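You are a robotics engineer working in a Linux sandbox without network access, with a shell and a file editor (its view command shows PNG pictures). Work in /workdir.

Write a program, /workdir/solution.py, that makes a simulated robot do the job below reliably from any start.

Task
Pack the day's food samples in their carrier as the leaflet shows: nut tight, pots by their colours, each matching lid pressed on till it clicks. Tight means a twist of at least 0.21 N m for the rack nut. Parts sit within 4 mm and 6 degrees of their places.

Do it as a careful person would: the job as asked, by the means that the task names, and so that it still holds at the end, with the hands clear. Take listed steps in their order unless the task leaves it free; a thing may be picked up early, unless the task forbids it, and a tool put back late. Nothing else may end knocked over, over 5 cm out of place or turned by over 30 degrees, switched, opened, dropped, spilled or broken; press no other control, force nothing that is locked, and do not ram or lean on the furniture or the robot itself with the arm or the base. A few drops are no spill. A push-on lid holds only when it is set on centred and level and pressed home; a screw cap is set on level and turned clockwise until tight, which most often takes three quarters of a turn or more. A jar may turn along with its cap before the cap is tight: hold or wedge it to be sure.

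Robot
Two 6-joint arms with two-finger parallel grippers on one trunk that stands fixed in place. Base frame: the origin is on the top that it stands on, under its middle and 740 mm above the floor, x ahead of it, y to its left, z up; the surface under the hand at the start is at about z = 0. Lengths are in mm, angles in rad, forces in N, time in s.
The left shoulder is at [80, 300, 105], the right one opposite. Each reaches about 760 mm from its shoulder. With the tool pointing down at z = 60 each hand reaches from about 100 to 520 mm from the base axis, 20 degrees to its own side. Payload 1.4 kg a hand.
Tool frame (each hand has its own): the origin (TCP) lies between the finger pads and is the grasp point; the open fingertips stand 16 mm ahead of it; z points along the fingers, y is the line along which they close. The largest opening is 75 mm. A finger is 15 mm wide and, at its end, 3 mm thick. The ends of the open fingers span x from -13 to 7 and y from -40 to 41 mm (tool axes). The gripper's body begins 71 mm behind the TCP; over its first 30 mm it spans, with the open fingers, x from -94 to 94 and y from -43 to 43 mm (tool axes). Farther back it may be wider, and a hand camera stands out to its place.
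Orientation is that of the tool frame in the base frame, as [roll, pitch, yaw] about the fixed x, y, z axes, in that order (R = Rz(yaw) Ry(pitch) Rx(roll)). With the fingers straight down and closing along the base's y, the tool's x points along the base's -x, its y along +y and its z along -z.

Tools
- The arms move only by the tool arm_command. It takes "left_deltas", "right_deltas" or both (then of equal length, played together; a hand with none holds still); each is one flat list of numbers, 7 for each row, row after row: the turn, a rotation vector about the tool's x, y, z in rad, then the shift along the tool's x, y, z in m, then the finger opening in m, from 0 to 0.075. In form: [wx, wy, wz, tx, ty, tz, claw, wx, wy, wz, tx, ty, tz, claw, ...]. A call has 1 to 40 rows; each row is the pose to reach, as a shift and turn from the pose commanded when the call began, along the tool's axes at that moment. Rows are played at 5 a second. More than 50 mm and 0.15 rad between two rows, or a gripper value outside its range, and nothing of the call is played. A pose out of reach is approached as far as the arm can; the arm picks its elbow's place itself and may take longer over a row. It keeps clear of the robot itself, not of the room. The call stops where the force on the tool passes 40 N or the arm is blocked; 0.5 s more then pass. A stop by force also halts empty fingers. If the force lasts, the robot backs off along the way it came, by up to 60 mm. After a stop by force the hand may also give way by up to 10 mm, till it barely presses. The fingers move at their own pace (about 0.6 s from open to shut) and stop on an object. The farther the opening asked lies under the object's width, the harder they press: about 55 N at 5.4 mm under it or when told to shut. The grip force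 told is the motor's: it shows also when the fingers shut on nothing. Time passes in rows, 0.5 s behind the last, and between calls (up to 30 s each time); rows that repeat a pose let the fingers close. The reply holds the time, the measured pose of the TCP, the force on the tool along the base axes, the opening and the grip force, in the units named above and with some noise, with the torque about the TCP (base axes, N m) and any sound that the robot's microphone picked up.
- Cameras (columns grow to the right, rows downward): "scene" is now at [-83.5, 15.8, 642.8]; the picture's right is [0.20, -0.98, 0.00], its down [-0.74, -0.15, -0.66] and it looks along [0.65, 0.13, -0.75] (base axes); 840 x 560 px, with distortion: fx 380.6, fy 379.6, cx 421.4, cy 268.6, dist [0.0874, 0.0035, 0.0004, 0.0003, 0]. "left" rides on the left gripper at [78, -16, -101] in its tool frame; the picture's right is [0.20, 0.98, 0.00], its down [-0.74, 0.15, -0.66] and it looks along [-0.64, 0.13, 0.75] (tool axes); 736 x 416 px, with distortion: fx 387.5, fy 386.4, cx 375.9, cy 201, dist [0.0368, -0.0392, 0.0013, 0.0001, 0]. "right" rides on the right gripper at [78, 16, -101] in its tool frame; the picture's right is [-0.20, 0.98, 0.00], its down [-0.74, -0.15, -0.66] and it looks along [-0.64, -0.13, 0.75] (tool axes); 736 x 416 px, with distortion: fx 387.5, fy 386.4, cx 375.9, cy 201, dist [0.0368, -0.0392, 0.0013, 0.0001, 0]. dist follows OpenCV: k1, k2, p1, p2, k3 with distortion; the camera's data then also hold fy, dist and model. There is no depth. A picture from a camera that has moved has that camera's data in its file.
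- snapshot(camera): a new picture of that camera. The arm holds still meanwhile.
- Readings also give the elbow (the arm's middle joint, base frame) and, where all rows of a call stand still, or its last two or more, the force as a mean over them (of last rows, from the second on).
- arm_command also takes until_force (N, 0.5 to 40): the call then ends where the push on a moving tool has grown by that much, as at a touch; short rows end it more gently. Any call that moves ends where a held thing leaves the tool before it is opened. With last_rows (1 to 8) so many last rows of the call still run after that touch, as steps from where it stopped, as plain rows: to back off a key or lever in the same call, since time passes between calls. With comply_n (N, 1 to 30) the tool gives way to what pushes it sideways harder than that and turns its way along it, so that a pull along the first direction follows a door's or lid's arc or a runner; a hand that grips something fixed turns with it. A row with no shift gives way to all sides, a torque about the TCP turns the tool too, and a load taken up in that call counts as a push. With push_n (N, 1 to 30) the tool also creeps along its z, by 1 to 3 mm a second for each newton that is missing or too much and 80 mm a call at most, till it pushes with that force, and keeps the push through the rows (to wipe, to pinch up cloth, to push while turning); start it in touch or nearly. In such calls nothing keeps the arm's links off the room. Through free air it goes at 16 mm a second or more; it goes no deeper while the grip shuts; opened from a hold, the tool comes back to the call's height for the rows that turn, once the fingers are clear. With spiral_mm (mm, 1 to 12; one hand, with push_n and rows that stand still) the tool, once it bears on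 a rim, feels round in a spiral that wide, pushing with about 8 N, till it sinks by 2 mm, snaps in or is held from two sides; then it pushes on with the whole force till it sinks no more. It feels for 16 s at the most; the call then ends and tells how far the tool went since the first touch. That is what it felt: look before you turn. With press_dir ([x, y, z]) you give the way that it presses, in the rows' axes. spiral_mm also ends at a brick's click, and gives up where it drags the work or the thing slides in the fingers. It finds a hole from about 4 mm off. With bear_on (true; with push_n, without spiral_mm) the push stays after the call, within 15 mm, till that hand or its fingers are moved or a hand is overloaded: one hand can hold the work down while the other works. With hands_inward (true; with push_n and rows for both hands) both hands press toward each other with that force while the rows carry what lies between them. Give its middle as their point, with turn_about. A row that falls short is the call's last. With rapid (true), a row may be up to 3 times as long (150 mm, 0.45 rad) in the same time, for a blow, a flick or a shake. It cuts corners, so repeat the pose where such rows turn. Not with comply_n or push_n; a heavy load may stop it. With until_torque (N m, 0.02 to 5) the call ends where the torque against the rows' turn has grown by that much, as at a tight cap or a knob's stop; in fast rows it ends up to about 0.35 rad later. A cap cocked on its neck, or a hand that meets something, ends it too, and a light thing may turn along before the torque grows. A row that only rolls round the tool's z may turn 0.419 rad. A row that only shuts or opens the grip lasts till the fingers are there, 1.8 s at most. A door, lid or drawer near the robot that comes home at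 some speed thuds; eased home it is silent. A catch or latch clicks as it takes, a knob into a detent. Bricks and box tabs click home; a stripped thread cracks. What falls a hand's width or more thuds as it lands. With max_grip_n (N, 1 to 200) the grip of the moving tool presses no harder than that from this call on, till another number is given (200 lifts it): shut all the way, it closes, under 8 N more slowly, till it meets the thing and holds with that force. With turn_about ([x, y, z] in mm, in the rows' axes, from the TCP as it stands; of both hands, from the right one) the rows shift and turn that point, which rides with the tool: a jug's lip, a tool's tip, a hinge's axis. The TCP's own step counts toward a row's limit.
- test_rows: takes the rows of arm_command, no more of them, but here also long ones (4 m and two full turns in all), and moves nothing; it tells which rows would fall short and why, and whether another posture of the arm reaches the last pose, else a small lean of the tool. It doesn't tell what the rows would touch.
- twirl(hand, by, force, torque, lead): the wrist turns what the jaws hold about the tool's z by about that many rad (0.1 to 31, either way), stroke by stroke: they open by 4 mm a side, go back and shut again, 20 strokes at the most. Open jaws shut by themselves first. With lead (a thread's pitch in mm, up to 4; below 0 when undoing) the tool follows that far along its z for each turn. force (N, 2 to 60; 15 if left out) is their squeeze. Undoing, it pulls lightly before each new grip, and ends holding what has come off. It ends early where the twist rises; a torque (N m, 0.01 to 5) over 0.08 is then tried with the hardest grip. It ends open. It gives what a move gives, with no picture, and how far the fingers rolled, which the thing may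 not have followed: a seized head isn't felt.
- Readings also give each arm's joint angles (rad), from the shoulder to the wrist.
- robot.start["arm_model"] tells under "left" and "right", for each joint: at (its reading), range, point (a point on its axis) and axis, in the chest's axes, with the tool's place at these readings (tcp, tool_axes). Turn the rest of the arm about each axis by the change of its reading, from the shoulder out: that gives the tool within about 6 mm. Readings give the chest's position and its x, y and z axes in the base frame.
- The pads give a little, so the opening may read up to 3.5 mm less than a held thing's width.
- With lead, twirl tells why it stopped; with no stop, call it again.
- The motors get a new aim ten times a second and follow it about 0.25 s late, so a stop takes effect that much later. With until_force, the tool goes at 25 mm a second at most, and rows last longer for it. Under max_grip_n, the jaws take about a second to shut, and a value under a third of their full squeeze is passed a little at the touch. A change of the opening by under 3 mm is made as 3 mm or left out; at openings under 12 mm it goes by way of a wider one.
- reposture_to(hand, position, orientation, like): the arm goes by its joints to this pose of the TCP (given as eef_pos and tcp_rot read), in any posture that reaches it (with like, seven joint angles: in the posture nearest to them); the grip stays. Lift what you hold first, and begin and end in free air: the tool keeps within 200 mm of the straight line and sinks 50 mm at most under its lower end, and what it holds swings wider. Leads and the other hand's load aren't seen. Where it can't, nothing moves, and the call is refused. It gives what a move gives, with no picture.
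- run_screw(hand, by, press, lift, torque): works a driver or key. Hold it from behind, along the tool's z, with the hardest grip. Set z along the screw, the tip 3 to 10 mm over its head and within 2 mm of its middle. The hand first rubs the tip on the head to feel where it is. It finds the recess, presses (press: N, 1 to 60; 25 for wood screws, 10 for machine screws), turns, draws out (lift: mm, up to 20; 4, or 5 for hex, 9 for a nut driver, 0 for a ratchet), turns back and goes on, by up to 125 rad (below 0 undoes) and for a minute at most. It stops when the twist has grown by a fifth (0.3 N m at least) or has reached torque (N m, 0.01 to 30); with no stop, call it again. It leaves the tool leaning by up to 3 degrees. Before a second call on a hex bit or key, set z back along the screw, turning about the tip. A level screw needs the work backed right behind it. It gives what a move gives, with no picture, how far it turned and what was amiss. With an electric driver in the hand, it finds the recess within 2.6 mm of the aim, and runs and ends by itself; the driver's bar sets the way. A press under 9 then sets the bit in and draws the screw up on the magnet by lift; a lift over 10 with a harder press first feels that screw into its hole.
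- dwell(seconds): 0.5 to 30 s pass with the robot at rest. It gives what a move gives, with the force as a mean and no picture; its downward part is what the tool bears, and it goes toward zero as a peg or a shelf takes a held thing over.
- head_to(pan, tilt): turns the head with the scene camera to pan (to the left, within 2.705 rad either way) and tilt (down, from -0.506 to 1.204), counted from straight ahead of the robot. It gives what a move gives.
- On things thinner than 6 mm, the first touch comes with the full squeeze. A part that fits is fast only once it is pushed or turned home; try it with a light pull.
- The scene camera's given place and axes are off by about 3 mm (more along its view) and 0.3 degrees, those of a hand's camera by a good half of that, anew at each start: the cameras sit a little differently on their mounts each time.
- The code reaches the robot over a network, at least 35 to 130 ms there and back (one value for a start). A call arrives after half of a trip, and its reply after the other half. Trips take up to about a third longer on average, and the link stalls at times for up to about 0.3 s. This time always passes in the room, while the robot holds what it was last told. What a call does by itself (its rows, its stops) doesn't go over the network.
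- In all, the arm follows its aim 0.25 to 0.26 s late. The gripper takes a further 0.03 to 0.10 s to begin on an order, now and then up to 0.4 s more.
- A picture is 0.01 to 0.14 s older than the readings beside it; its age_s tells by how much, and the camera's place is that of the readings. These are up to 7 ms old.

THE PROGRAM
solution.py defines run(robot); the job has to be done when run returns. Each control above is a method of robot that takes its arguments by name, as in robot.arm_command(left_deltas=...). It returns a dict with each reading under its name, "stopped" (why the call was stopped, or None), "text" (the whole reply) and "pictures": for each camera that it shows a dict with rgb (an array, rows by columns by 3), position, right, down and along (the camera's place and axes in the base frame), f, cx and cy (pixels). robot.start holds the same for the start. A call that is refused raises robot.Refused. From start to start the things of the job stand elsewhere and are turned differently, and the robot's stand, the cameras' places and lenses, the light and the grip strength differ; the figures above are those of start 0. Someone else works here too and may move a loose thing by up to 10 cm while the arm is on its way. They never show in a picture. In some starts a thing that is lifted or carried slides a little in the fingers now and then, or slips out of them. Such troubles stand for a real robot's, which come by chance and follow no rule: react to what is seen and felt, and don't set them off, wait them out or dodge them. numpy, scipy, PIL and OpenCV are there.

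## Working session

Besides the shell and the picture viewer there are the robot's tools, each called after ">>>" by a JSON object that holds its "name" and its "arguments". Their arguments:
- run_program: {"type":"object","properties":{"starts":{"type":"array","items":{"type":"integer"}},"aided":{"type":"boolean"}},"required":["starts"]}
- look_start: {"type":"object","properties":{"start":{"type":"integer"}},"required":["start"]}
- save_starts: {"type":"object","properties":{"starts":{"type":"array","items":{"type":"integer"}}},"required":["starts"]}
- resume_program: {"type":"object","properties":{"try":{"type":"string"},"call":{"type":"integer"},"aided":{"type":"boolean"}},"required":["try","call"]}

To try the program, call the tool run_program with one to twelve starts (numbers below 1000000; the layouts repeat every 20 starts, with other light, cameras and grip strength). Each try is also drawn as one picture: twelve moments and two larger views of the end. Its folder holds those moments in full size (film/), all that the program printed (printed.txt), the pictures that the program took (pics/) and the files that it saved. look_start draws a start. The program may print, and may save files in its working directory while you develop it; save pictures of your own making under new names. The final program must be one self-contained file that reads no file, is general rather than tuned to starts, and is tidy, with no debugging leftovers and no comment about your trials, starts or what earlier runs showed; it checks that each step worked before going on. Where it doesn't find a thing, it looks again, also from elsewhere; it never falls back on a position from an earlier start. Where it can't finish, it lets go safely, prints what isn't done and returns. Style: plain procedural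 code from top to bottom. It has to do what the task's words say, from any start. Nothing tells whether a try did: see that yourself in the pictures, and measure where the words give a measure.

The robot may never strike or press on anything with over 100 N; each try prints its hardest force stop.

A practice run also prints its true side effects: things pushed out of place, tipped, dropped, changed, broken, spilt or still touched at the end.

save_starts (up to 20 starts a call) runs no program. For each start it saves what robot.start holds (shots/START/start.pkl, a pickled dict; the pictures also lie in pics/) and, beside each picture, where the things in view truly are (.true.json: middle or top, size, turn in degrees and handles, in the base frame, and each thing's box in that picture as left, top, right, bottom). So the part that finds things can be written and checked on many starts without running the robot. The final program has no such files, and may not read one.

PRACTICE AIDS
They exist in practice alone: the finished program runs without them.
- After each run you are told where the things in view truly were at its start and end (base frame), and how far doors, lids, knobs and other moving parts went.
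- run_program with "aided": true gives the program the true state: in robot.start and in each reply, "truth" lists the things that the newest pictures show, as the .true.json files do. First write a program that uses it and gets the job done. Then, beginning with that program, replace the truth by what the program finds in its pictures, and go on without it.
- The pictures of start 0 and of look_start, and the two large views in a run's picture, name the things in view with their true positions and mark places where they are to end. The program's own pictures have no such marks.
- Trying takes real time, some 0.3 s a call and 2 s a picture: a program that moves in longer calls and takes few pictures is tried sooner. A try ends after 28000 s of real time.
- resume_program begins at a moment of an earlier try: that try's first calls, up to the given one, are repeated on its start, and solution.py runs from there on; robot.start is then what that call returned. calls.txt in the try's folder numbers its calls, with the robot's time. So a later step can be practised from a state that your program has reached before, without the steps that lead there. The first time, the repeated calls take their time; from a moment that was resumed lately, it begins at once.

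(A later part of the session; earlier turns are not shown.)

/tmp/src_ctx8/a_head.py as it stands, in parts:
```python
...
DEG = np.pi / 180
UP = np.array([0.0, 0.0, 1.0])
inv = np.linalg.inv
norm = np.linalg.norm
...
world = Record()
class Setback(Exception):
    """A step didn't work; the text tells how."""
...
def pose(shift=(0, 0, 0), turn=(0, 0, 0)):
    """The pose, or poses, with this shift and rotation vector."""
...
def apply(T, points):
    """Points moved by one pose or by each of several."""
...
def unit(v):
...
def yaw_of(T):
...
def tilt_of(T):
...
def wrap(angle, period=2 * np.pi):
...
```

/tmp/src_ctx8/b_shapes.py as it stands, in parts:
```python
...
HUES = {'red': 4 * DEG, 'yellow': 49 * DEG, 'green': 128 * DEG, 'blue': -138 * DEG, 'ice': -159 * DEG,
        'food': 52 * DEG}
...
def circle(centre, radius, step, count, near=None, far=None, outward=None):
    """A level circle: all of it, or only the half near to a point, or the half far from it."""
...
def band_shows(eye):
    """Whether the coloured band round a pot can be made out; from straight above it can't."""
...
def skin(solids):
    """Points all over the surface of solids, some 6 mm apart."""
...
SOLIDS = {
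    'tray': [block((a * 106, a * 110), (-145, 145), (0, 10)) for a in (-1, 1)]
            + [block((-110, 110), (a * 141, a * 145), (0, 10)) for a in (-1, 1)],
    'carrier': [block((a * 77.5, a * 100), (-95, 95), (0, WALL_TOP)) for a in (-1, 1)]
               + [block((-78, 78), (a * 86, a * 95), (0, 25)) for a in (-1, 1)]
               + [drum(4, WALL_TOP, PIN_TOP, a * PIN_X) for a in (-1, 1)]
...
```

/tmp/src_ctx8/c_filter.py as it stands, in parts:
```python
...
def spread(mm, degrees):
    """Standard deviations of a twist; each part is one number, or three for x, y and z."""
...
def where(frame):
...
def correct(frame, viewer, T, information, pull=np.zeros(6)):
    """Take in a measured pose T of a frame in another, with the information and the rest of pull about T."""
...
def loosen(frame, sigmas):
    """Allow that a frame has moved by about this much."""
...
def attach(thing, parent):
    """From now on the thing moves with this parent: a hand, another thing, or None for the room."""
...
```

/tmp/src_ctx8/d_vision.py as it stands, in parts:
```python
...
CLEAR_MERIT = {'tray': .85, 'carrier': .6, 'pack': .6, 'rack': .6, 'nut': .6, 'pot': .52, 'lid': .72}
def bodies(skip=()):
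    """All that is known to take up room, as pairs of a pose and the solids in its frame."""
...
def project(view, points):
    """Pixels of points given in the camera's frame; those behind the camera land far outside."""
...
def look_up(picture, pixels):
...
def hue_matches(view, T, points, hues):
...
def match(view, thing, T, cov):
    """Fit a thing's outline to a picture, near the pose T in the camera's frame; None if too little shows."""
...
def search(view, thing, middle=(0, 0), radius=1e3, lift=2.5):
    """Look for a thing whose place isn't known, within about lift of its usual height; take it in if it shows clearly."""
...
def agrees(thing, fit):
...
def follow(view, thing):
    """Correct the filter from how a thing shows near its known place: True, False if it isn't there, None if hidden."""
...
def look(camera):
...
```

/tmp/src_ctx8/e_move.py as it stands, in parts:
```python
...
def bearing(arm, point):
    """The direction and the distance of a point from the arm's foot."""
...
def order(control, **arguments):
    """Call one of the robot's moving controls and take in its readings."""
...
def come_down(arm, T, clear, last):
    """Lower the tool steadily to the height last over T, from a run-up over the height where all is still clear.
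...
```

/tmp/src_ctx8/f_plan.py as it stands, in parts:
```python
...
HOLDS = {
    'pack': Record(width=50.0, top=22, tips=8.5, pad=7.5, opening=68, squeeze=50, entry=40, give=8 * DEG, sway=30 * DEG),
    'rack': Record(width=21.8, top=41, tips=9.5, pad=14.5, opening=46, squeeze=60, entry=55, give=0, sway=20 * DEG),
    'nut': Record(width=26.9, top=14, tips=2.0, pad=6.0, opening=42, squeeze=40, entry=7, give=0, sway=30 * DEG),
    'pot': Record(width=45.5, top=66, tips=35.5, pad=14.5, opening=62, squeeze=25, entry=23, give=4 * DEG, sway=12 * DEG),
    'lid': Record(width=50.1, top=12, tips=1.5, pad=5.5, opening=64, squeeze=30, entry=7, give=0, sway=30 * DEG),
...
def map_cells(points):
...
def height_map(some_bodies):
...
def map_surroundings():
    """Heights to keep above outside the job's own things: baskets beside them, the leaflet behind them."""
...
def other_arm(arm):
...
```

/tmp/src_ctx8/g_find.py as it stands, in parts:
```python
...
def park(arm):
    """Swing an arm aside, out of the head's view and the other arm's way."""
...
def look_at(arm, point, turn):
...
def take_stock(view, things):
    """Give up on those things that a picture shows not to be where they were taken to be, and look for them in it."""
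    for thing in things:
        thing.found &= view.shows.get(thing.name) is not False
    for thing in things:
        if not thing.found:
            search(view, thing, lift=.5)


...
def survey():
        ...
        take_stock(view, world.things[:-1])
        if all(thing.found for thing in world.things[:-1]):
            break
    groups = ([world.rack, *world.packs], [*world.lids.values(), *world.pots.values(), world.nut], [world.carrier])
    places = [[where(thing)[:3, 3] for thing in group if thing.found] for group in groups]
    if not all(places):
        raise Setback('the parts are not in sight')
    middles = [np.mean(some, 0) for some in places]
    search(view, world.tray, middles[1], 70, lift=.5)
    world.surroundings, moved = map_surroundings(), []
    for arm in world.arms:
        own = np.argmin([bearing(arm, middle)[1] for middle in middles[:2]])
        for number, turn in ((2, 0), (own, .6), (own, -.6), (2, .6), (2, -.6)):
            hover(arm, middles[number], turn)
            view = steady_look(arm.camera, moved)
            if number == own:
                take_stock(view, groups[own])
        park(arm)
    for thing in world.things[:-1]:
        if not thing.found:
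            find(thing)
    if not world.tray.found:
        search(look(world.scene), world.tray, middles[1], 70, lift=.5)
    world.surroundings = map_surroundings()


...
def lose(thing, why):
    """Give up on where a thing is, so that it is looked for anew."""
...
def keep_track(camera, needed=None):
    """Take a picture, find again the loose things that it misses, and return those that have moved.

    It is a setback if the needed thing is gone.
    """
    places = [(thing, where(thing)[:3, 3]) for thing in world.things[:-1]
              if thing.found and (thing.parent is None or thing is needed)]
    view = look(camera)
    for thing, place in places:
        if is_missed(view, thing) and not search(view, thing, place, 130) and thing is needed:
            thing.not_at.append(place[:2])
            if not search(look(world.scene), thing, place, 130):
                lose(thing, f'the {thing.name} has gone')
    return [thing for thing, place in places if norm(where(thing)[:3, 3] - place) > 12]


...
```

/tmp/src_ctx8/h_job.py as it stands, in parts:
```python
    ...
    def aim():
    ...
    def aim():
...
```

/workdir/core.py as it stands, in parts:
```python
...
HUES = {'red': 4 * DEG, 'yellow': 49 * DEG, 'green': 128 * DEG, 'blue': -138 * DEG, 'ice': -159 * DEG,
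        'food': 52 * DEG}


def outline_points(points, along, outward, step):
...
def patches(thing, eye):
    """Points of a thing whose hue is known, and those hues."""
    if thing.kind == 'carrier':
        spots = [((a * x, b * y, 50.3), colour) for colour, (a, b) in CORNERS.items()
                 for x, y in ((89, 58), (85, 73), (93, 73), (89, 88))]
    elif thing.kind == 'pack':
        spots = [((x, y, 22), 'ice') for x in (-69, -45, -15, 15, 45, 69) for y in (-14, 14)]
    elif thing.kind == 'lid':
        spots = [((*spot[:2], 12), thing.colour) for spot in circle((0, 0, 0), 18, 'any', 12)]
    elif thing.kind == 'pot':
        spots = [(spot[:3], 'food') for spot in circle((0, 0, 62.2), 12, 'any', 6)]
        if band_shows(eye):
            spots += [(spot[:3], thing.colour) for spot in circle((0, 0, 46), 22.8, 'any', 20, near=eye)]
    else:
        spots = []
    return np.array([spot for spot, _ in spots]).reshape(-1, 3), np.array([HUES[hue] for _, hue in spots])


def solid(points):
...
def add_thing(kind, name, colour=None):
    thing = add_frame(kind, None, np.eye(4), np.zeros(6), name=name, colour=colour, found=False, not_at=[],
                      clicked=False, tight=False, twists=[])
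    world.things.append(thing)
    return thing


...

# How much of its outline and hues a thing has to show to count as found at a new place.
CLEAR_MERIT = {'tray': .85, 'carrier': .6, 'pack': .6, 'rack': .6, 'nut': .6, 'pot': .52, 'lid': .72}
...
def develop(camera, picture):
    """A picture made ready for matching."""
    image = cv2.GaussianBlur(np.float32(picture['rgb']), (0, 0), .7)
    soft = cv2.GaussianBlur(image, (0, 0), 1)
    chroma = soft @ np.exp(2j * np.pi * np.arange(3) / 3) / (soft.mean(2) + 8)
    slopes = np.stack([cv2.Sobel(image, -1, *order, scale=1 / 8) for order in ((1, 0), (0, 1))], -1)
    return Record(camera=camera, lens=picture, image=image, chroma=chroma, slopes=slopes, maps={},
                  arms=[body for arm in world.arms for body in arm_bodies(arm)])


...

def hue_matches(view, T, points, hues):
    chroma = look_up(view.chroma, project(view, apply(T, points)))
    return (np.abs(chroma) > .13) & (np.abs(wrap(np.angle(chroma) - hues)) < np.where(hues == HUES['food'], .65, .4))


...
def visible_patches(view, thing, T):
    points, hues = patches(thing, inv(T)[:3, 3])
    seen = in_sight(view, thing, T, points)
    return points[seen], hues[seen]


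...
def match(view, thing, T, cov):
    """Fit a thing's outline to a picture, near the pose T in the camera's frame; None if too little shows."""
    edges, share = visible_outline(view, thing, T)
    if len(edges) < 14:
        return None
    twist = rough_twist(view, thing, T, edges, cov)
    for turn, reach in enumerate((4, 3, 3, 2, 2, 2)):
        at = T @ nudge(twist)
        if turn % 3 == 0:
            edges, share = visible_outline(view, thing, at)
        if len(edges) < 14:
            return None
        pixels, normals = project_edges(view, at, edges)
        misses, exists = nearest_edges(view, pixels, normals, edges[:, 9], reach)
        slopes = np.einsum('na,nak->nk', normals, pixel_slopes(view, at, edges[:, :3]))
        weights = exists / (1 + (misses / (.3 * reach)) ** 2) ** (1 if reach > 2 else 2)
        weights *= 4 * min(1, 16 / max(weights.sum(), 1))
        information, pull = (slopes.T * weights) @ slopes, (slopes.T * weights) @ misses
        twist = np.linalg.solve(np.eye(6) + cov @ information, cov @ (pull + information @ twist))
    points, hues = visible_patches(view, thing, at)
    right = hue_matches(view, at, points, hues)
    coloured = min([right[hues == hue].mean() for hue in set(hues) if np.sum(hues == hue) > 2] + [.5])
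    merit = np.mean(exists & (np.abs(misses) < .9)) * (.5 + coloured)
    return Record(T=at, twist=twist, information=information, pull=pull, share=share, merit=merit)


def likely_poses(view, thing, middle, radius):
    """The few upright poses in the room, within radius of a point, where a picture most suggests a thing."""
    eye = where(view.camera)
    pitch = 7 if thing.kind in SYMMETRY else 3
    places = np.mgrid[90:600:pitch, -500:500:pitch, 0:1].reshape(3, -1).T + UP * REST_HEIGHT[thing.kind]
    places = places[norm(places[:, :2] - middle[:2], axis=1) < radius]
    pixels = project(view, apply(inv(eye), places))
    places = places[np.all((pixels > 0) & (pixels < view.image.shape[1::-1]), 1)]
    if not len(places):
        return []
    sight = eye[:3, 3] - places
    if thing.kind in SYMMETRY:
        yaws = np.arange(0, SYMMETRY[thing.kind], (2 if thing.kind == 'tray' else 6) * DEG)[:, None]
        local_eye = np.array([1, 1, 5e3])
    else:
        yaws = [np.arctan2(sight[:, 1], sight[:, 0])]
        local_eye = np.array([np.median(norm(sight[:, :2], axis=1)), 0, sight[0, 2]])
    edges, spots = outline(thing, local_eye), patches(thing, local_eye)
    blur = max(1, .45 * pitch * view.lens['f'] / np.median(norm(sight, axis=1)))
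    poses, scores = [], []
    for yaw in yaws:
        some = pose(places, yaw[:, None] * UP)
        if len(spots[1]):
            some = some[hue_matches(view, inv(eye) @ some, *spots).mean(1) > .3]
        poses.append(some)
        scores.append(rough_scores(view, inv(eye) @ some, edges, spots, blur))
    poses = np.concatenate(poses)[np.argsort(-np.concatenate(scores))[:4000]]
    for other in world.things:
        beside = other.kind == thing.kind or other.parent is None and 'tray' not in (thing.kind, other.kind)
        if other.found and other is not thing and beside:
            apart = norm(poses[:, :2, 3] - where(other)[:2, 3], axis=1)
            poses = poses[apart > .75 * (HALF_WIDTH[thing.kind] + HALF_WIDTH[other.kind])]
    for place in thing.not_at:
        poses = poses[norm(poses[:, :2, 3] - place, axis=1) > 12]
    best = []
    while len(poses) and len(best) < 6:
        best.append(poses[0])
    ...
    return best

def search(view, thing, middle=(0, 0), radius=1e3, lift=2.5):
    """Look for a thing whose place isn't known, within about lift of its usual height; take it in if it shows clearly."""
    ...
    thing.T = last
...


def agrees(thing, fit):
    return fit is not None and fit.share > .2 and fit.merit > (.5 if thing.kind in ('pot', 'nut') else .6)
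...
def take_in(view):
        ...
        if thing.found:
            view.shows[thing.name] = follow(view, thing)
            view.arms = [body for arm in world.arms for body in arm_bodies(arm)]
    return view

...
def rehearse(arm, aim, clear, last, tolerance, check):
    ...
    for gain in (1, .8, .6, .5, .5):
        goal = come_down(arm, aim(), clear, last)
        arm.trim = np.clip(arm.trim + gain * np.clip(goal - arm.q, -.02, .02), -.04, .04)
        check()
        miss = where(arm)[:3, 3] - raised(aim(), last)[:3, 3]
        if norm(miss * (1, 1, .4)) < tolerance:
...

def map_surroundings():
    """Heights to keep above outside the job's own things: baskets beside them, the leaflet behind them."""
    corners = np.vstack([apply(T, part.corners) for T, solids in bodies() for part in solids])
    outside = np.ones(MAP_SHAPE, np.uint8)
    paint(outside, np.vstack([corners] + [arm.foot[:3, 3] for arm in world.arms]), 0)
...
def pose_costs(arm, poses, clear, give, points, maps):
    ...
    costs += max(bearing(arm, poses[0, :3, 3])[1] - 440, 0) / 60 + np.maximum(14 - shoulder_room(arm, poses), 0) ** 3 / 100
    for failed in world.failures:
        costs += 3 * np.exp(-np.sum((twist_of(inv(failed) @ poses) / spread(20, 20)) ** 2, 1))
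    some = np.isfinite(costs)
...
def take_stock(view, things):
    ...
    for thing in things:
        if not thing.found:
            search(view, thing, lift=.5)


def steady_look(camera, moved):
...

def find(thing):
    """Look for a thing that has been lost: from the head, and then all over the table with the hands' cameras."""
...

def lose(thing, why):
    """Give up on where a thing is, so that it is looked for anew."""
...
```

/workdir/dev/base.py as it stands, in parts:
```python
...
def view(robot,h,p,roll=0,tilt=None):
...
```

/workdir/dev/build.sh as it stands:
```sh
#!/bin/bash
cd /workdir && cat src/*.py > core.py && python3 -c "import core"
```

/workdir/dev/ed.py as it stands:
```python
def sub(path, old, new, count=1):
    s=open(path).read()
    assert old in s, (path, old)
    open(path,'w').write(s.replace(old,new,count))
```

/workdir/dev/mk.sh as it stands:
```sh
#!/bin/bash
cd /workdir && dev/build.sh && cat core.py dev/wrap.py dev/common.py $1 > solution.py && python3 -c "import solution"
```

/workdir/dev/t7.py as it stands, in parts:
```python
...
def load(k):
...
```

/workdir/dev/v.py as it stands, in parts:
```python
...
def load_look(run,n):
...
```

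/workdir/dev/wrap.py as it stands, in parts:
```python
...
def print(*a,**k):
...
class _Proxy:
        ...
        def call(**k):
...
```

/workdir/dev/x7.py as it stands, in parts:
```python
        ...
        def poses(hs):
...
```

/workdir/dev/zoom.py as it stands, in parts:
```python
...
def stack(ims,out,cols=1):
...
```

```bash
cd /workdir; cat > /tmp/e1.py <<'E'
import sys; sys.path.insert(0,'dev')
from ed import sub
B,C,D,E,F,G,H=['src/'+n+'.py' for n in 'b_shapes c_filter d_vision e_move f_plan g_find h_job'.split()]
sub(B,"""         'food': 52 * DEG}
""","""         'food': 52 * DEG}
TINTS = [*HUES, 'black']
""")
sub(B,'''    """Points of a thing whose hue is known, and those hues."""''','''    """Points of a thing whose colour is known, and those colours as numbers in TINTS."""''')
sub(B,"""    else:
        spots = []
    return np.array([spot for spot, _ in spots]).reshape(-1, 3), np.array([HUES[hue] for _, hue in spots])
""","""    elif thing.kind == 'nut' and norm(eye[:2]) > .35 * eye[2]:
        spots = [(spot[:3], 'black') for spot in circle((0, 0, 7), 14, 'any', 16, near=eye)]
    else:
        spots = []
    return np.reshape([spot for spot, _ in spots], (-1, 3)), np.array([TINTS.index(tint) for _, tint in spots], int)
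""")
sub(C,"""found=False, not_at=[],
                      clicked=False, tight=False, twists=[])""","""found=False, sure=False,
                      not_at=[], clicked=False, tight=False, twists=[])""")
sub(D,"""    slopes = np.stack([cv2.Sobel""","""    tints = [(np.abs(chroma) > .13) & (np.abs(wrap(np.angle(chroma) - hue)) < (.65 if name == 'food' else .4))
             for name, hue in HUES.items()] + [image.max(2) < .4 * np.percentile(image.max(2), 85)]
    slopes = np.stack([cv2.Sobel""")
sub(D,"image=image, chroma=chroma, slopes","image=image, tints=np.dstack(tints), slopes")
sub(D,"""def hue_matches(view, T, points, hues):
    chroma = look_up(view.chroma, project(view, apply(T, points)))
    return (np.abs(chroma) > .13) & (np.abs(wrap(np.angle(chroma) - hues)) < np.where(hues == HUES['food'], .65, .4))
""","""def tint_matches(view, T, points, tints):
    return look_up(view.tints, project(view, apply(T, points)))[..., np.arange(len(tints)), tints]
""")
s=open(D).read().replace('hue_matches','tint_matches').replace('outline and hues','outline and colours').replace('hues[seen]','tints[seen]').replace('points, hues','points, tints')
s=s.replace("coloured = min([right[hues == hue].mean() for hue in set(hues) if np.sum(hues == hue) > 2] + [.5])","coloured = min([right[tints == tint].mean() for tint in set(tints) if np.sum(tints == tint) > 2] + [.5])")
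open(D,'w').write(s)
sub(D,'''def likely_poses(view, thing, middle, radius):
    """The few upright poses in the room, within radius of a point, where a picture most suggests a thing."""
''','''def settled(thing, poses, heights):
    """Upright poses, raised and tilted to where a thing would come to rest on a map of heights."""
    foot = skin(SOLIDS[thing.kind])
    foot = foot[foot[:, 2] < .1]
    cells = map_cells(apply(poses, foot))
    ground = np.maximum(heights[cells[..., 0], cells[..., 1]], 2) - poses[:, 2, 3:]
    slopes = np.zeros((len(poses), 3))
    for step in np.geomspace(.2, .01, 24):
        slopes += step * unit(foot[(ground - slopes @ foot.T).argmax(1)])
    steepness = norm(slopes, axis=1, keepdims=True)
    rest = pose(np.outer((ground - slopes @ foot.T).max(1), UP), unit(np.cross(slopes, UP)) * np.arctan(steepness))
    return (poses @ rest)[steepness[:, 0] < .9]


def likely_poses(view, thing, middle, radius, fallen=False):
    """The few poses in the room, within radius of a point, where a picture most suggests a thing.

    They are upright at its usual height; or, if it has fallen, at rest on whatever lies there.
    """
''')
sub(D,"""    poses, scores = [], []
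    for yaw in yaws:
        some = pose(places, yaw[:, None] * UP)
""","""    poses, scores = [], []
    for yaw in yaws:
        some = pose(places, yaw[:, None] * UP)
        if fallen:
            some = settled(thing, some, height_map(bodies([thing])))
""")
sub(D,"""        beside = other.kind == thing.kind or other.parent is None and 'tray' not in (thing.kind, other.kind)
        if other.found and other is not thing and beside:
""","""        beside = not fallen and other.parent is None and 'tray' not in (thing.kind, other.kind)
        if other.found and other is not thing and (beside or other.kind == thing.kind):
""")
a=open(D).read();i=a.index('def search(');j=a.index('def agrees(')
a=a[:i]+'''def search(view, thing, middle=(0, 0), radius=1e3, lift=2.5, fell_at=None):
    """Look for a thing within about lift of its usual height, or fallen near a point; take it in if it shows clearly."""
    attach(thing, None)
    last, fits = thing.T, []
    guesses = [(T, lift) for T in likely_poses(view, thing, middle, radius)]
    if fell_at is not None:
        guesses += [(T, 8) for T in likely_poses(view, thing, fell_at, 130, fallen=True)]
    for T, doubt in guesses:
        thing.T = T  # what stands on it goes along, and hides the right parts of it
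        cov = np.diag(spread((3, 3, 1 + doubt), (.7 * doubt + .5, .7 * doubt + .5, 3)) ** 2)
        fit = match(view, thing, inv(where(view.camera)) @ T, cov)
        if (fit and fit.share > .45 and fit.merit > CLEAR_MERIT[thing.kind]
                and (thing.kind != 'pot' or band_shows(inv(fit.T)[:3, 3]))):
            fits.append((fit.merit * fit.share ** .3 - .01 * doubt, fit, T, doubt))
    thing.T = last
    if fits:
        _, fit, thing.T, doubt = max(fits, key=lambda entry: entry[0])
        thing.sure &= thing.found and norm((thing.T - last)[:3, 3]) < 12
        thing.found = True
        world.cov[thing.columns] = world.cov[:, thing.columns] = 0
        loosen(thing, spread((20, 20, doubt), (.7 * doubt, .7 * doubt, 10)))
        correct(thing, view.camera, fit.T, fit.information, fit.pull)
    return bool(fits)


'''+a[j:]
open(D,'w').write(a)
sub(D,"""            view.shows[thing.name] = follow(view, thing)
""","""            view.shows[thing.name] = follow(view, thing)
            thing.sure |= hand.kind == 'hand' and bool(view.shows[thing.name])
""")
sub(E,"""        goal = come_down(arm, aim(), clear, last)
""","""        goal = come_down(arm, aim(), clear, last)
        if where(arm)[2, 3] > aim()[2, 3] + last + 18:
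            raise Setback('something is in the way')
""")
sub(F,"""def map_surroundings():
    \"\"\"Heights to keep above outside the job's own things: baskets beside them, the leaflet behind them.\"\"\"
    corners = np.vstack([apply(T, part.corners) for T, solids in bodies() for part in solids])
""","""def map_surroundings(skip=()):
    \"\"\"Heights to keep above outside the job's own things: baskets beside them, the leaflet behind them.\"\"\"
    corners = np.vstack([apply(T, part.corners) for T, solids in bodies(skip) for part in solids])
""")
sub(F,"""    for failed in world.failures:
""","""    costs += 15 * np.abs(poses[:, 2, 1])
    for failed in world.failures:
""")
a=open(G).read();i=a.index('def find(');j=a.index('def lose(')
a=a[:i]+'''def look_closely(point, turn):
    arm = min(world.arms, key=lambda arm: bearing(arm, point)[1])
    park(other_arm(arm))
    return look_at(arm, point, turn)


def is_there(thing):
    """Whether a thing's place is known; a place that only one picture has shown needs a second, from close by."""
    for turn in (.5, -.5, 0):
        if thing.found and not thing.sure:
            look_closely(where(thing)[:3, 3], turn)
    if thing.found and not thing.sure:
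        thing.not_at.append(where(thing)[:2, 3])
        thing.found = False
    return thing.found


def find(thing):
    """Look for a thing that has been lost: from the head, and then all over the table with the hands' cameras."""
    for arm in world.arms:
        park(arm)
    last = where(thing)[:3, 3]
    if search(look(world.scene), thing, fell_at=last) and is_there(thing):
        return
    points = [np.array([x, y, 0.0]) for x in (190, 380) for y in (-300, -100, 100, 300)]
    points = [last] * int(last[0] > 90) + sorted(points, key=lambda point: norm(point - last))
    for point, turn in itertools.product(points, (.4, -.4)):
        if search(look_closely(point, turn), thing, fell_at=last) and is_there(thing):
            return
    thing.not_at, thing.T = [], pose(last)
    raise Setback(f'the {thing.name} is nowhere to be seen')


'''+a[j:]
open(G,'w').write(a)
sub(H,"""                if not thing.found:
                    find(thing)
            world.surroundings = np.minimum(world.surroundings, map_surroundings())
""","""                if not is_there(thing):
                    find(thing)
            unsure = [thing for thing in world.things if not thing.sure]
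            world.surroundings = np.minimum(world.surroundings, map_surroundings(unsure))
""")
E
python3 /tmp/e1.py && dev/build.sh && cat > dev/t21.py <<'E'
"""t21.py RUN name lastx lasty call...: offline search for a lost thing"""
import sys; sys.path.insert(0,'dev')
from v import *
run,name=sys.argv[1:3];last=np.array([float(sys.argv[3]),float(sys.argv[4]),0])
for n in map(int,sys.argv[5:]):
    cam=load_look(run,n)
    for t in world.things: t.sure=getattr(t,'sure',True)
    th=[t for t in world.things if t.name==name][0];th.found=False;th.not_at=[]
    v=look(cam);fits=[];_m=core.match
    def m(*a):
        f=_m(*a);fits.append(f);return f
    core.match=m;t0=time.time();r=search(v,th,fell_at=last);core.match=_m
    print(n,cam.name,r,where(th)[:3,3].round(1),'tilt %.0f yaw %.0f'%(tilt_of(where(th))/DEG,yaw_of(where(th))/DEG),'t %.1f'%(time.time()-t0),' '.join('%.2f/%.1f'%(f.merit,f.share) if f else '-' for f in fits))
E
python3 dev/t21.py 030_start45 nut 245 -62 141 144 146 148 150 152 154 158 160 162 164; python3 dev/t21.py 030_start42 nut 365 103 129 133 135 137; grep -m1 "nut: true" runs/030_start42/dev.txt; grep -n -A8 "slipped out" runs/028_start39/dev.txt | cut -c1-150
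```

```text
    nut: true [360.0, 69.0] z[55.0, 69.0] yaw 36.0 tilt 180 est [ 206.2 -271.6    4.1] yaw 87.1
49:the cold pack 1 slipped out
50-  look 54 scene: carrier 0.92/0.8 0.0,0.0 | rack 0.87/0.7 0.0,0.0 | cp2 0.78/0.8 0.0,0.0 | rlid 1.00/1.0 0.0,0.0 | blid 1.00/1.0 0.0,0.0 | glid 0.9
51-FIND cold pack 1
52-== checkpoint 54 find t=179 cpu 52
53-  look 58 scene: carrier 0.94/1.0 0.0,0.0 | rack 0.87/1.0 0.0,0.0 | cp2 0.80/1.0 0.0,0.0 | rlid 1.00/1.0 0.0,0.0 | blid 1.00/1.0 0.0,0.0 | glid 0.9
54-  look search scene cold pack 1 True ['0.98/0.9', '0.57/0.9', '0.36/1.0']
55-    cold pack 1: true [265.0, 126.0] z[17.0, 49.0] yaw -129.0 tilt 5 est [280.8 131.8   4.7] yaw 52.0
56-== checkpoint 58 plan t=194 cpu 114
57-PLAN cold pack 2 left open 68 lean  0 shift -18 z25 pick r120 h 127 put r179 h -71 cost 7.3 tip 0 top 92 RELAYTraceback (most recent call last):
  File "/tmp/e1.py", line 4, in <module>
    sub(B,"""         'food': 52 * DEG}
    ~~~^^^^^^^^^^^^^^^^^^^^^^^^^^^^^^^^
    ""","""         'food': 52 * DEG}
    ^^^^^^^^^^^^^^^^^^^^^^^^^^^^^^^^^
    TINTS = [*HUES, 'black']
    ^^^^^^^^^^^^^^^^^^^^^^^^
    """)
    ^^^^
  File "/workdir/dev/ed.py", line 3, in sub
    assert old in s, (path, old)
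           ^^^^^^^^
AssertionError: ('src/b_shapes.py', "         'food': 52 * DEG}\n")
python3.13: can't open file '/workdir/dev/t21.py': [Errno 2] No such file or directory
python3.13: can't open file '/workdir/dev/t21.py': [Errno 2] No such file or directory
```

```bash
cd /workdir; sed -i "s/^sub(B,\"\"\"         'food'/sub(B,\"\"\"        'food'/; s/^\"\"\",\"\"\"         'food': 52/\"\"\",\"\"\"        'food': 52/" /tmp/e1.py; python3 /tmp/e1.py && dev/build.sh; cat > dev/t21.py <<'E'
"""t21.py RUN name lastx lasty call...: offline search for a lost thing"""
import sys; sys.path.insert(0,'dev')
from v import *
run,name=sys.argv[1:3];last=np.array([float(sys.argv[3]),float(sys.argv[4]),0])
for n in map(int,sys.argv[5:]):
    cam=load_look(run,n)
    for t in world.things: t.sure=getattr(t,'sure',True)
    th=[t for t in world.things if t.name==name][0];th.found=False;th.not_at=[]
    v=look(cam);fits=[];_m=core.match
    def m(*a):
        f=_m(*a);fits.append(f);return f
    core.match=m;t0=time.time();r=search(v,th,fell_at=last);core.match=_m
    print(n,cam.name,r,where(th)[:3,3].round(1),'tilt %.0f yaw %.0f'%(tilt_of(where(th))/DEG,yaw_of(where(th))/DEG),'t %.1f'%(time.time()-t0),' '.join('%.2f/%.1f'%(f.merit,f.share) if f else '-' for f in fits))
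E
python3 dev/t21.py 030_start45 nut 245 -62 141 144 146 148 150 152 154 158 160 162 164; python3 dev/t21.py 030_start42 nut 365 103 129 133 135 137; python3 dev/t21.py 028_start39 'cold pack 1' 270 130 54 58
```

```text
141 scene True [ 242.1 -113.5    6.8] tilt 22 yaw 166 t 0.3 0.55/0.9 0.34/1.0 - - - 0.56/0.4 0.68/1.0 0.44/1.0 0.45/0.9 0.19/1.0 0.41/1.0 0.43/1.0
144 right True [ 241.1 -112.7    5.8] tilt 32 yaw -122 t 0.4 0.36/0.8 - - - - - 0.67/1.0 - - 0.20/1.0 0.50/0.8 0.29/0.5
146 right True [ 242.5 -113.     4.1] tilt 30 yaw -172 t 0.4 0.25/1.0 0.30/1.0 0.25/1.0 0.32/1.0 0.35/1.0 0.28/1.0 0.69/1.0 0.48/1.0 - 0.13/1.0 - -
148 right True [ 241.2 -112.9    5.6] tilt 32 yaw -141 t 0.4 - 0.25/0.9 - - - - 0.71/1.0 0.31/0.9 0.28/1.0 0.58/0.7 0.44/0.7 -
150 right True [ 242.1 -113.     4.7] tilt 32 yaw -163 t 0.4 0.31/0.9 0.45/1.0 0.27/1.0 0.31/0.9 0.20/1.0 0.40/0.8 0.64/0.9 0.49/0.9 0.21/1.0 - - -
152 right True [ 240.5 -111.3    4.4] tilt 33 yaw -90 t 0.4 - - 0.38/0.9 0.56/0.6 0.50/1.0 0.43/1.0 0.73/1.0 0.30/1.0 0.29/0.6 0.38/0.9 - 0.15/0.9
154 right False [243.7 -60.8 110.2] tilt 1 yaw 148 t 0.3 0.33/1.0 0.56/0.5 0.48/0.4 0.31/1.0 - - 0.07/0.7 0.25/0.9 0.10/0.8 - 0.04/0.9 0.16/1.0
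158 left True [ 253.4 -158.8   22.2] tilt 20 yaw 117 t 0.3 - - - - - - 0.71/0.5 - - - 0.40/1.0 -
160 left False [243.7 -60.8 110.2] tilt 1 yaw 148 t 0.4 - - - 0.28/0.3 - - - 0.25/1.0 - - - -
162 left False [243.6 -60.7 110.2] tilt 1 yaw 148 t 0.3 0.30/1.0 0.24/0.3 0.29/0.3 - 0.27/1.0 0.25/1.0 - 0.27/0.8 0.37/0.5 0.12/0.9 0.19/1.0 -
164 left True [ 259.5 -374.8    3.9] tilt 1 yaw 91 t 0.3 - - 0.49/1.0 - 0.73/1.0 - - - - 0.50/0.9 0.42/0.8 -
129 scene True [359.4  73.1  53.7] tilt 3 yaw -173 t 0.2 - - - - - - 0.92/0.8 - - - - -
133 scene True [358.3  72.8  55.1] tilt 3 yaw -174 t 0.2 - - 0.39/1.0 - - 0.53/0.6 0.92/0.8 - 0.42/1.0 0.34/1.0 0.91/1.0 0.21/1.0
135 left False [364.2 102.9 130.7] tilt 0 yaw -139 t 0.2 - 0.32/0.3 - - - - - - - - 0.19/0.6 -
137 left True [ 206.6 -270.4    4.9] tilt 2 yaw 87 t 0.3 0.74/0.5 0.68/0.9 0.64/1.0 - 0.61/1.0 - 1.00/0.4 0.45/0.9 - - - -
54 scene True [280.7 131.8   4.7] tilt 1 yaw 52 t 1.5 0.99/0.9 0.45/0.6 0.60/0.9 0.39/0.9 - 0.48/0.9 0.99/1.0 0.99/0.9 0.89/1.0 0.48/1.0 0.40/1.0 0.58/1.0
58 scene True [280.8 131.8   4.7] tilt 1 yaw 52 t 1.5 0.99/0.9 0.12/0.4 0.30/1.0 0.58/0.9 0.07/0.2 0.35/1.0 0.97/1.0 0.99/0.9 0.85/1.0 0.39/1.0 0.40/1.0 0.59/1.0
```

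```bash
cd /workdir; cat > /tmp/e2.py <<'E'
import sys; sys.path.insert(0,'dev')
from ed import sub
B,C,D,E,F,G,H=['src/'+n+'.py' for n in 'b_shapes c_filter d_vision e_move f_plan g_find h_job'.split()]
a=open(D).read();i=a.index('def search(');j=a.index('def agrees(')
a=a[:i]+'''def search(view, thing, guesses, lift):
    """Try guesses at the pose of a thing, whose height may be off by about lift; take it in if it shows clearly."""
    attach(thing, None)
    cov, last, fits = np.diag(spread((3, 3, 1 + lift), (.5 + .7 * lift, .5 + .7 * lift, 3)) ** 2), thing.T, []
    for thing.T in guesses:  # what stands on it goes along, and hides the right parts of it
        fit = match(view, thing, inv(where(view.camera)) @ thing.T, cov)
        if (fit and fit.share > .45 and fit.merit > CLEAR_MERIT[thing.kind]
                and (thing.kind != 'pot' or band_shows(inv(fit.T)[:3, 3]))):
            fits.append((fit, thing.T))
    thing.T = last
    if fits:
        fit, thing.T = max(fits, key=lambda pair: pair[0].merit * pair[0].share ** .3)
        thing.sure &= thing.found and norm((thing.T - last)[:3, 3]) < 12
        thing.found = True
        world.cov[thing.columns] = world.cov[:, thing.columns] = 0
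        loosen(thing, spread((20, 20, lift), (.7 * lift, .7 * lift, 10)))
        correct(thing, view.camera, fit.T, fit.information, fit.pull)
    return bool(fits)


def search_upright(view, thing, middle=(0, 0), radius=1e3, lift=.5):
    return search(view, thing, likely_poses(view, thing, middle, radius), lift)


def search_fallen(view, thing, point):
    """Look for a thing that may have fallen at a point, or may stand anywhere else."""
    guesses = likely_poses(view, thing, point, 130, fallen=True) + likely_poses(view, thing, point, 1e3)
    return search(view, thing, guesses, 7)


'''+a[j:]
a=a.replace("""    for thing.T in guesses:  # what stands on it goes along, and hides the right parts of it
        fit = match(view, thing, inv(where(view.camera)) @ thing.T, cov)
""","""    for T in guesses:
        thing.T = T  # what stands on it goes along, and hides the right parts of it
        fit = match(view, thing, inv(where(view.camera)) @ T, cov)
""").replace("fits.append((fit, thing.T))","fits.append((fit, T))")
open(D,'w').write(a)
a=open(G).read()
a=a.replace("search(view, thing, lift=.5)","search_upright(view, thing)").replace("search(view, world.tray, middles[1], 70, lift=.5)","search_upright(view, world.tray, middles[1], 70)").replace("search(look(world.scene), world.tray, middles[1], 70, lift=.5)","search_upright(look(world.scene), world.tray, middles[1], 70)")
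a=a.replace("search(look(world.scene), thing, fell_at=last)","search_fallen(look(world.scene), thing, last)").replace("search(look_closely(point, turn), thing, fell_at=last)","search_fallen(look_closely(point, turn), thing, last)")
a=a.replace("not search(view, thing, place, 130)","not search_upright(view, thing, place, 130, 2.5)").replace("not search(look(world.scene), thing, place, 130)","not search_upright(look(world.scene), thing, place, 130, 2.5)")
open(G,'w').write(a)
E
python3 /tmp/e2.py; dev/build.sh; grep -n "search" src/g_find.py; sed -i 's/r=search(v,th,fell_at=last)/r=search_fallen(v,th,last)/' dev/t21.py; python3 dev/t21.py 030_start45 nut 245 -62 141 144 146 148 150 152 154 158 160 162 164; python3 dev/t21.py 030_start42 nut 365 103 129 133 135 137; python3 dev/t21.py 028_start39 'cold pack 1' 270 130 54 58
```

```text
34:            search_upright(view, thing)
62:    search_upright(view, world.tray, middles[1], 70)
76:        search_upright(look(world.scene), world.tray, middles[1], 70)
113:    if search_fallen(look(world.scene), thing, last) and is_there(thing):
118:        if search_fallen(look_closely(point, turn), thing, last) and is_there(thing):
146:        if is_missed(view, thing) and not search_upright(view, thing, place, 130, 2.5) and thing is needed:
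148:            if not search_upright(look(world.scene), thing, place, 130, 2.5):
141 scene True [ 242.1 -113.5    6.5] tilt 21 yaw 166 t 0.3 0.69/1.0 0.42/1.0 0.45/0.9 0.27/1.0 0.39/1.0 0.51/1.0 0.66/0.9 0.42/1.0 - - - -
144 right True [ 241.2 -112.4    5.3] tilt 31 yaw -121 t 0.4 0.67/1.0 - - 0.18/1.0 0.48/0.8 0.36/0.5 0.40/1.0 - - - - -
146 right True [ 242.1 -112.6    4.3] tilt 28 yaw -172 t 0.4 0.70/1.0 0.45/1.0 - 0.16/1.0 - - 0.45/1.0 0.38/1.0 0.33/1.0 0.41/1.0 0.28/1.0 0.25/1.0
148 right True [ 241.5 -112.7    5. ] tilt 31 yaw -141 t 0.5 0.71/1.0 0.33/0.9 0.30/0.9 0.48/0.7 0.30/0.7 - - 0.30/0.9 - - - -
150 right False [244.  -60.9 110.2] tilt 1 yaw 148 t 0.4 0.50/0.9 0.36/0.9 0.17/1.0 - - - 0.45/0.9 0.39/1.0 0.44/1.0 0.42/0.9 0.55/1.0 0.51/0.7
152 right False [243.9 -60.6 110.2] tilt 1 yaw 148 t 0.4 0.48/1.0 0.28/1.0 - 0.44/0.8 - 0.21/0.8 - - 0.39/0.9 0.48/0.7 0.45/1.0 0.45/1.0
154 right False [243.7 -60.8 110.2] tilt 1 yaw 148 t 0.3 0.07/0.7 0.25/0.9 0.14/1.0 - 0.00/0.4 0.16/1.0 0.36/1.0 0.56/0.5 0.52/0.4 0.25/1.0 - -
158 left True [ 253.7 -159.6   21.6] tilt 20 yaw 117 t 0.3 0.71/0.5 - - - 0.41/1.0 - - - - - - -
160 left False [243.7 -60.8 110.2] tilt 1 yaw 148 t 0.4 - 0.32/1.0 - - - - - - - 0.63/0.3 - -
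162 left False [243.6 -60.7 110.2] tilt 1 yaw 148 t 0.4 - 0.23/0.8 0.28/0.6 0.25/0.9 0.16/1.0 - 0.30/1.0 0.24/0.3 0.40/0.3 - 0.16/1.0 0.19/1.0
164 left False [243.6 -60.8 110.2] tilt 1 yaw 148 t 0.3 - - - 0.47/0.8 0.48/0.8 - - - 0.52/1.0 - 0.54/1.0 -
129 scene True [359.3  73.   53.8] tilt 3 yaw -174 t 0.2 0.92/0.8 - - - - - - - - - - -
133 scene True [358.4  72.8  55. ] tilt 3 yaw -174 t 0.3 0.92/0.8 - 0.39/1.0 0.39/1.0 0.88/1.0 0.21/1.0 - - 0.39/1.0 - - 0.49/0.6
135 left False [364.2 102.9 130.7] tilt 0 yaw -139 t 0.2 - - - - - - - 0.38/0.3 - - - -
137 left True [ 306.9 -274.2    3.6] tilt 5 yaw 98 t 0.4 1.00/0.4 0.30/1.0 - - - - 0.68/0.5 0.66/0.9 0.67/1.0 - 0.67/1.0 -
54 scene True [271.4 127.9  19.5] tilt 3 yaw 51 t 1.5 0.99/1.0 0.99/0.9 0.90/1.0 0.40/1.0 0.40/0.9 0.58/1.0 0.99/0.9 0.15/0.5 0.61/0.9 0.37/0.9 - 0.99/1.0
58 scene True [271.6 127.9  19.2] tilt 4 yaw 51 t 1.5 0.97/1.0 0.99/0.9 0.89/1.0 0.39/1.0 0.40/1.0 0.59/1.0 0.99/0.9 0.14/0.5 0.28/1.0 0.61/0.9 0.07/0.2 0.36/1.0
```

```bash
cd /workdir; cat > dev/x14.py <<'E'

_P=eval(open('/workdir/dev/n.txt').read())
_rng=np.random.default_rng();_dropped=set();_travel=travel;_rows_for=rows_for
def travel(arm,goal):
    global rows_for
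    th=arm.held
    if th is None or th.name in _dropped: return _travel(arm,goal)
    _dropped.add(th.name);k=int(_rng.choice([6,7,7,8,9,11,14,18]))
    if _rng.random()>_P.get(th.kind,0): return _travel(arm,goal)
    def rf(arm,commands):
        r=np.array(_rows_for(arm,commands)[arm.name+'_deltas']).reshape(-1,7)[:k];r[k-3:,6]=min(.075,(HOLDS[th.kind].width+8)/1e3)
        r=np.vstack([r,r[-1:],r[-1:]])
        order(world.robot.arm_command,**{arm.name+'_deltas':r.ravel().tolist()})
        order(world.robot.arm_command,**{arm.name+'_deltas':[0,0,0,0,0,0,0]*5})
        arm.command,arm.tracked=arm.q.copy(),False
        print('DROP',th.name,'row',k,'of',len(commands),'at',where(th)[:3,3].round())
        raise Setback('dropped')
    rows_for=rf
    try: _travel(arm,goal)
    finally: rows_for=_rows_for
E
python3 - <<'E'
import pickle
for run,n in (('028_start6',77),('029_start34',76),('029_start59',78),('024_start1',390),('028_start39',51)):
    L=pickle.load(open(f'/workdir/runs/{run}/log.pkl','rb'))
    for i,(k,name,a,r) in enumerate(L):
        if k==n:
            arm='left' if 'left_deltas' in a else 'right';print(run,L[i-1][3][arm+'_eef_pos'],r[arm+'_eef_pos'],r.get('heard'),r['stopped'][:30])
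E
echo "dict(pack=.4,rack=.5,nut=.6,pot=.4,lid=.3)" > dev/n.txt; dev/mk.sh dev/x14.py
```

```text
028_start6 [201.8, 232.1, 29.7] [230.5, 218.6, 52.6] None stopped in row 6 (left hand): 
029_start34 [207.7, 247.9, 29.4] [256.1, 201.2, 87.1] None stopped in row 9 (left hand): 
029_start59 [151.8, 222.4, 32.5] [196.6, 203.0, 98.6] None stopped in row 7 (left hand): 
024_start1 [202.9, -294.8, 56.1] [218.0, -290.7, 98.0] None stopped in row 7 (right hand):
028_start39 [220.9, 204.4, 26.0] [265.8, 87.7, 99.7] None stopped in row 20 (left hand):
```

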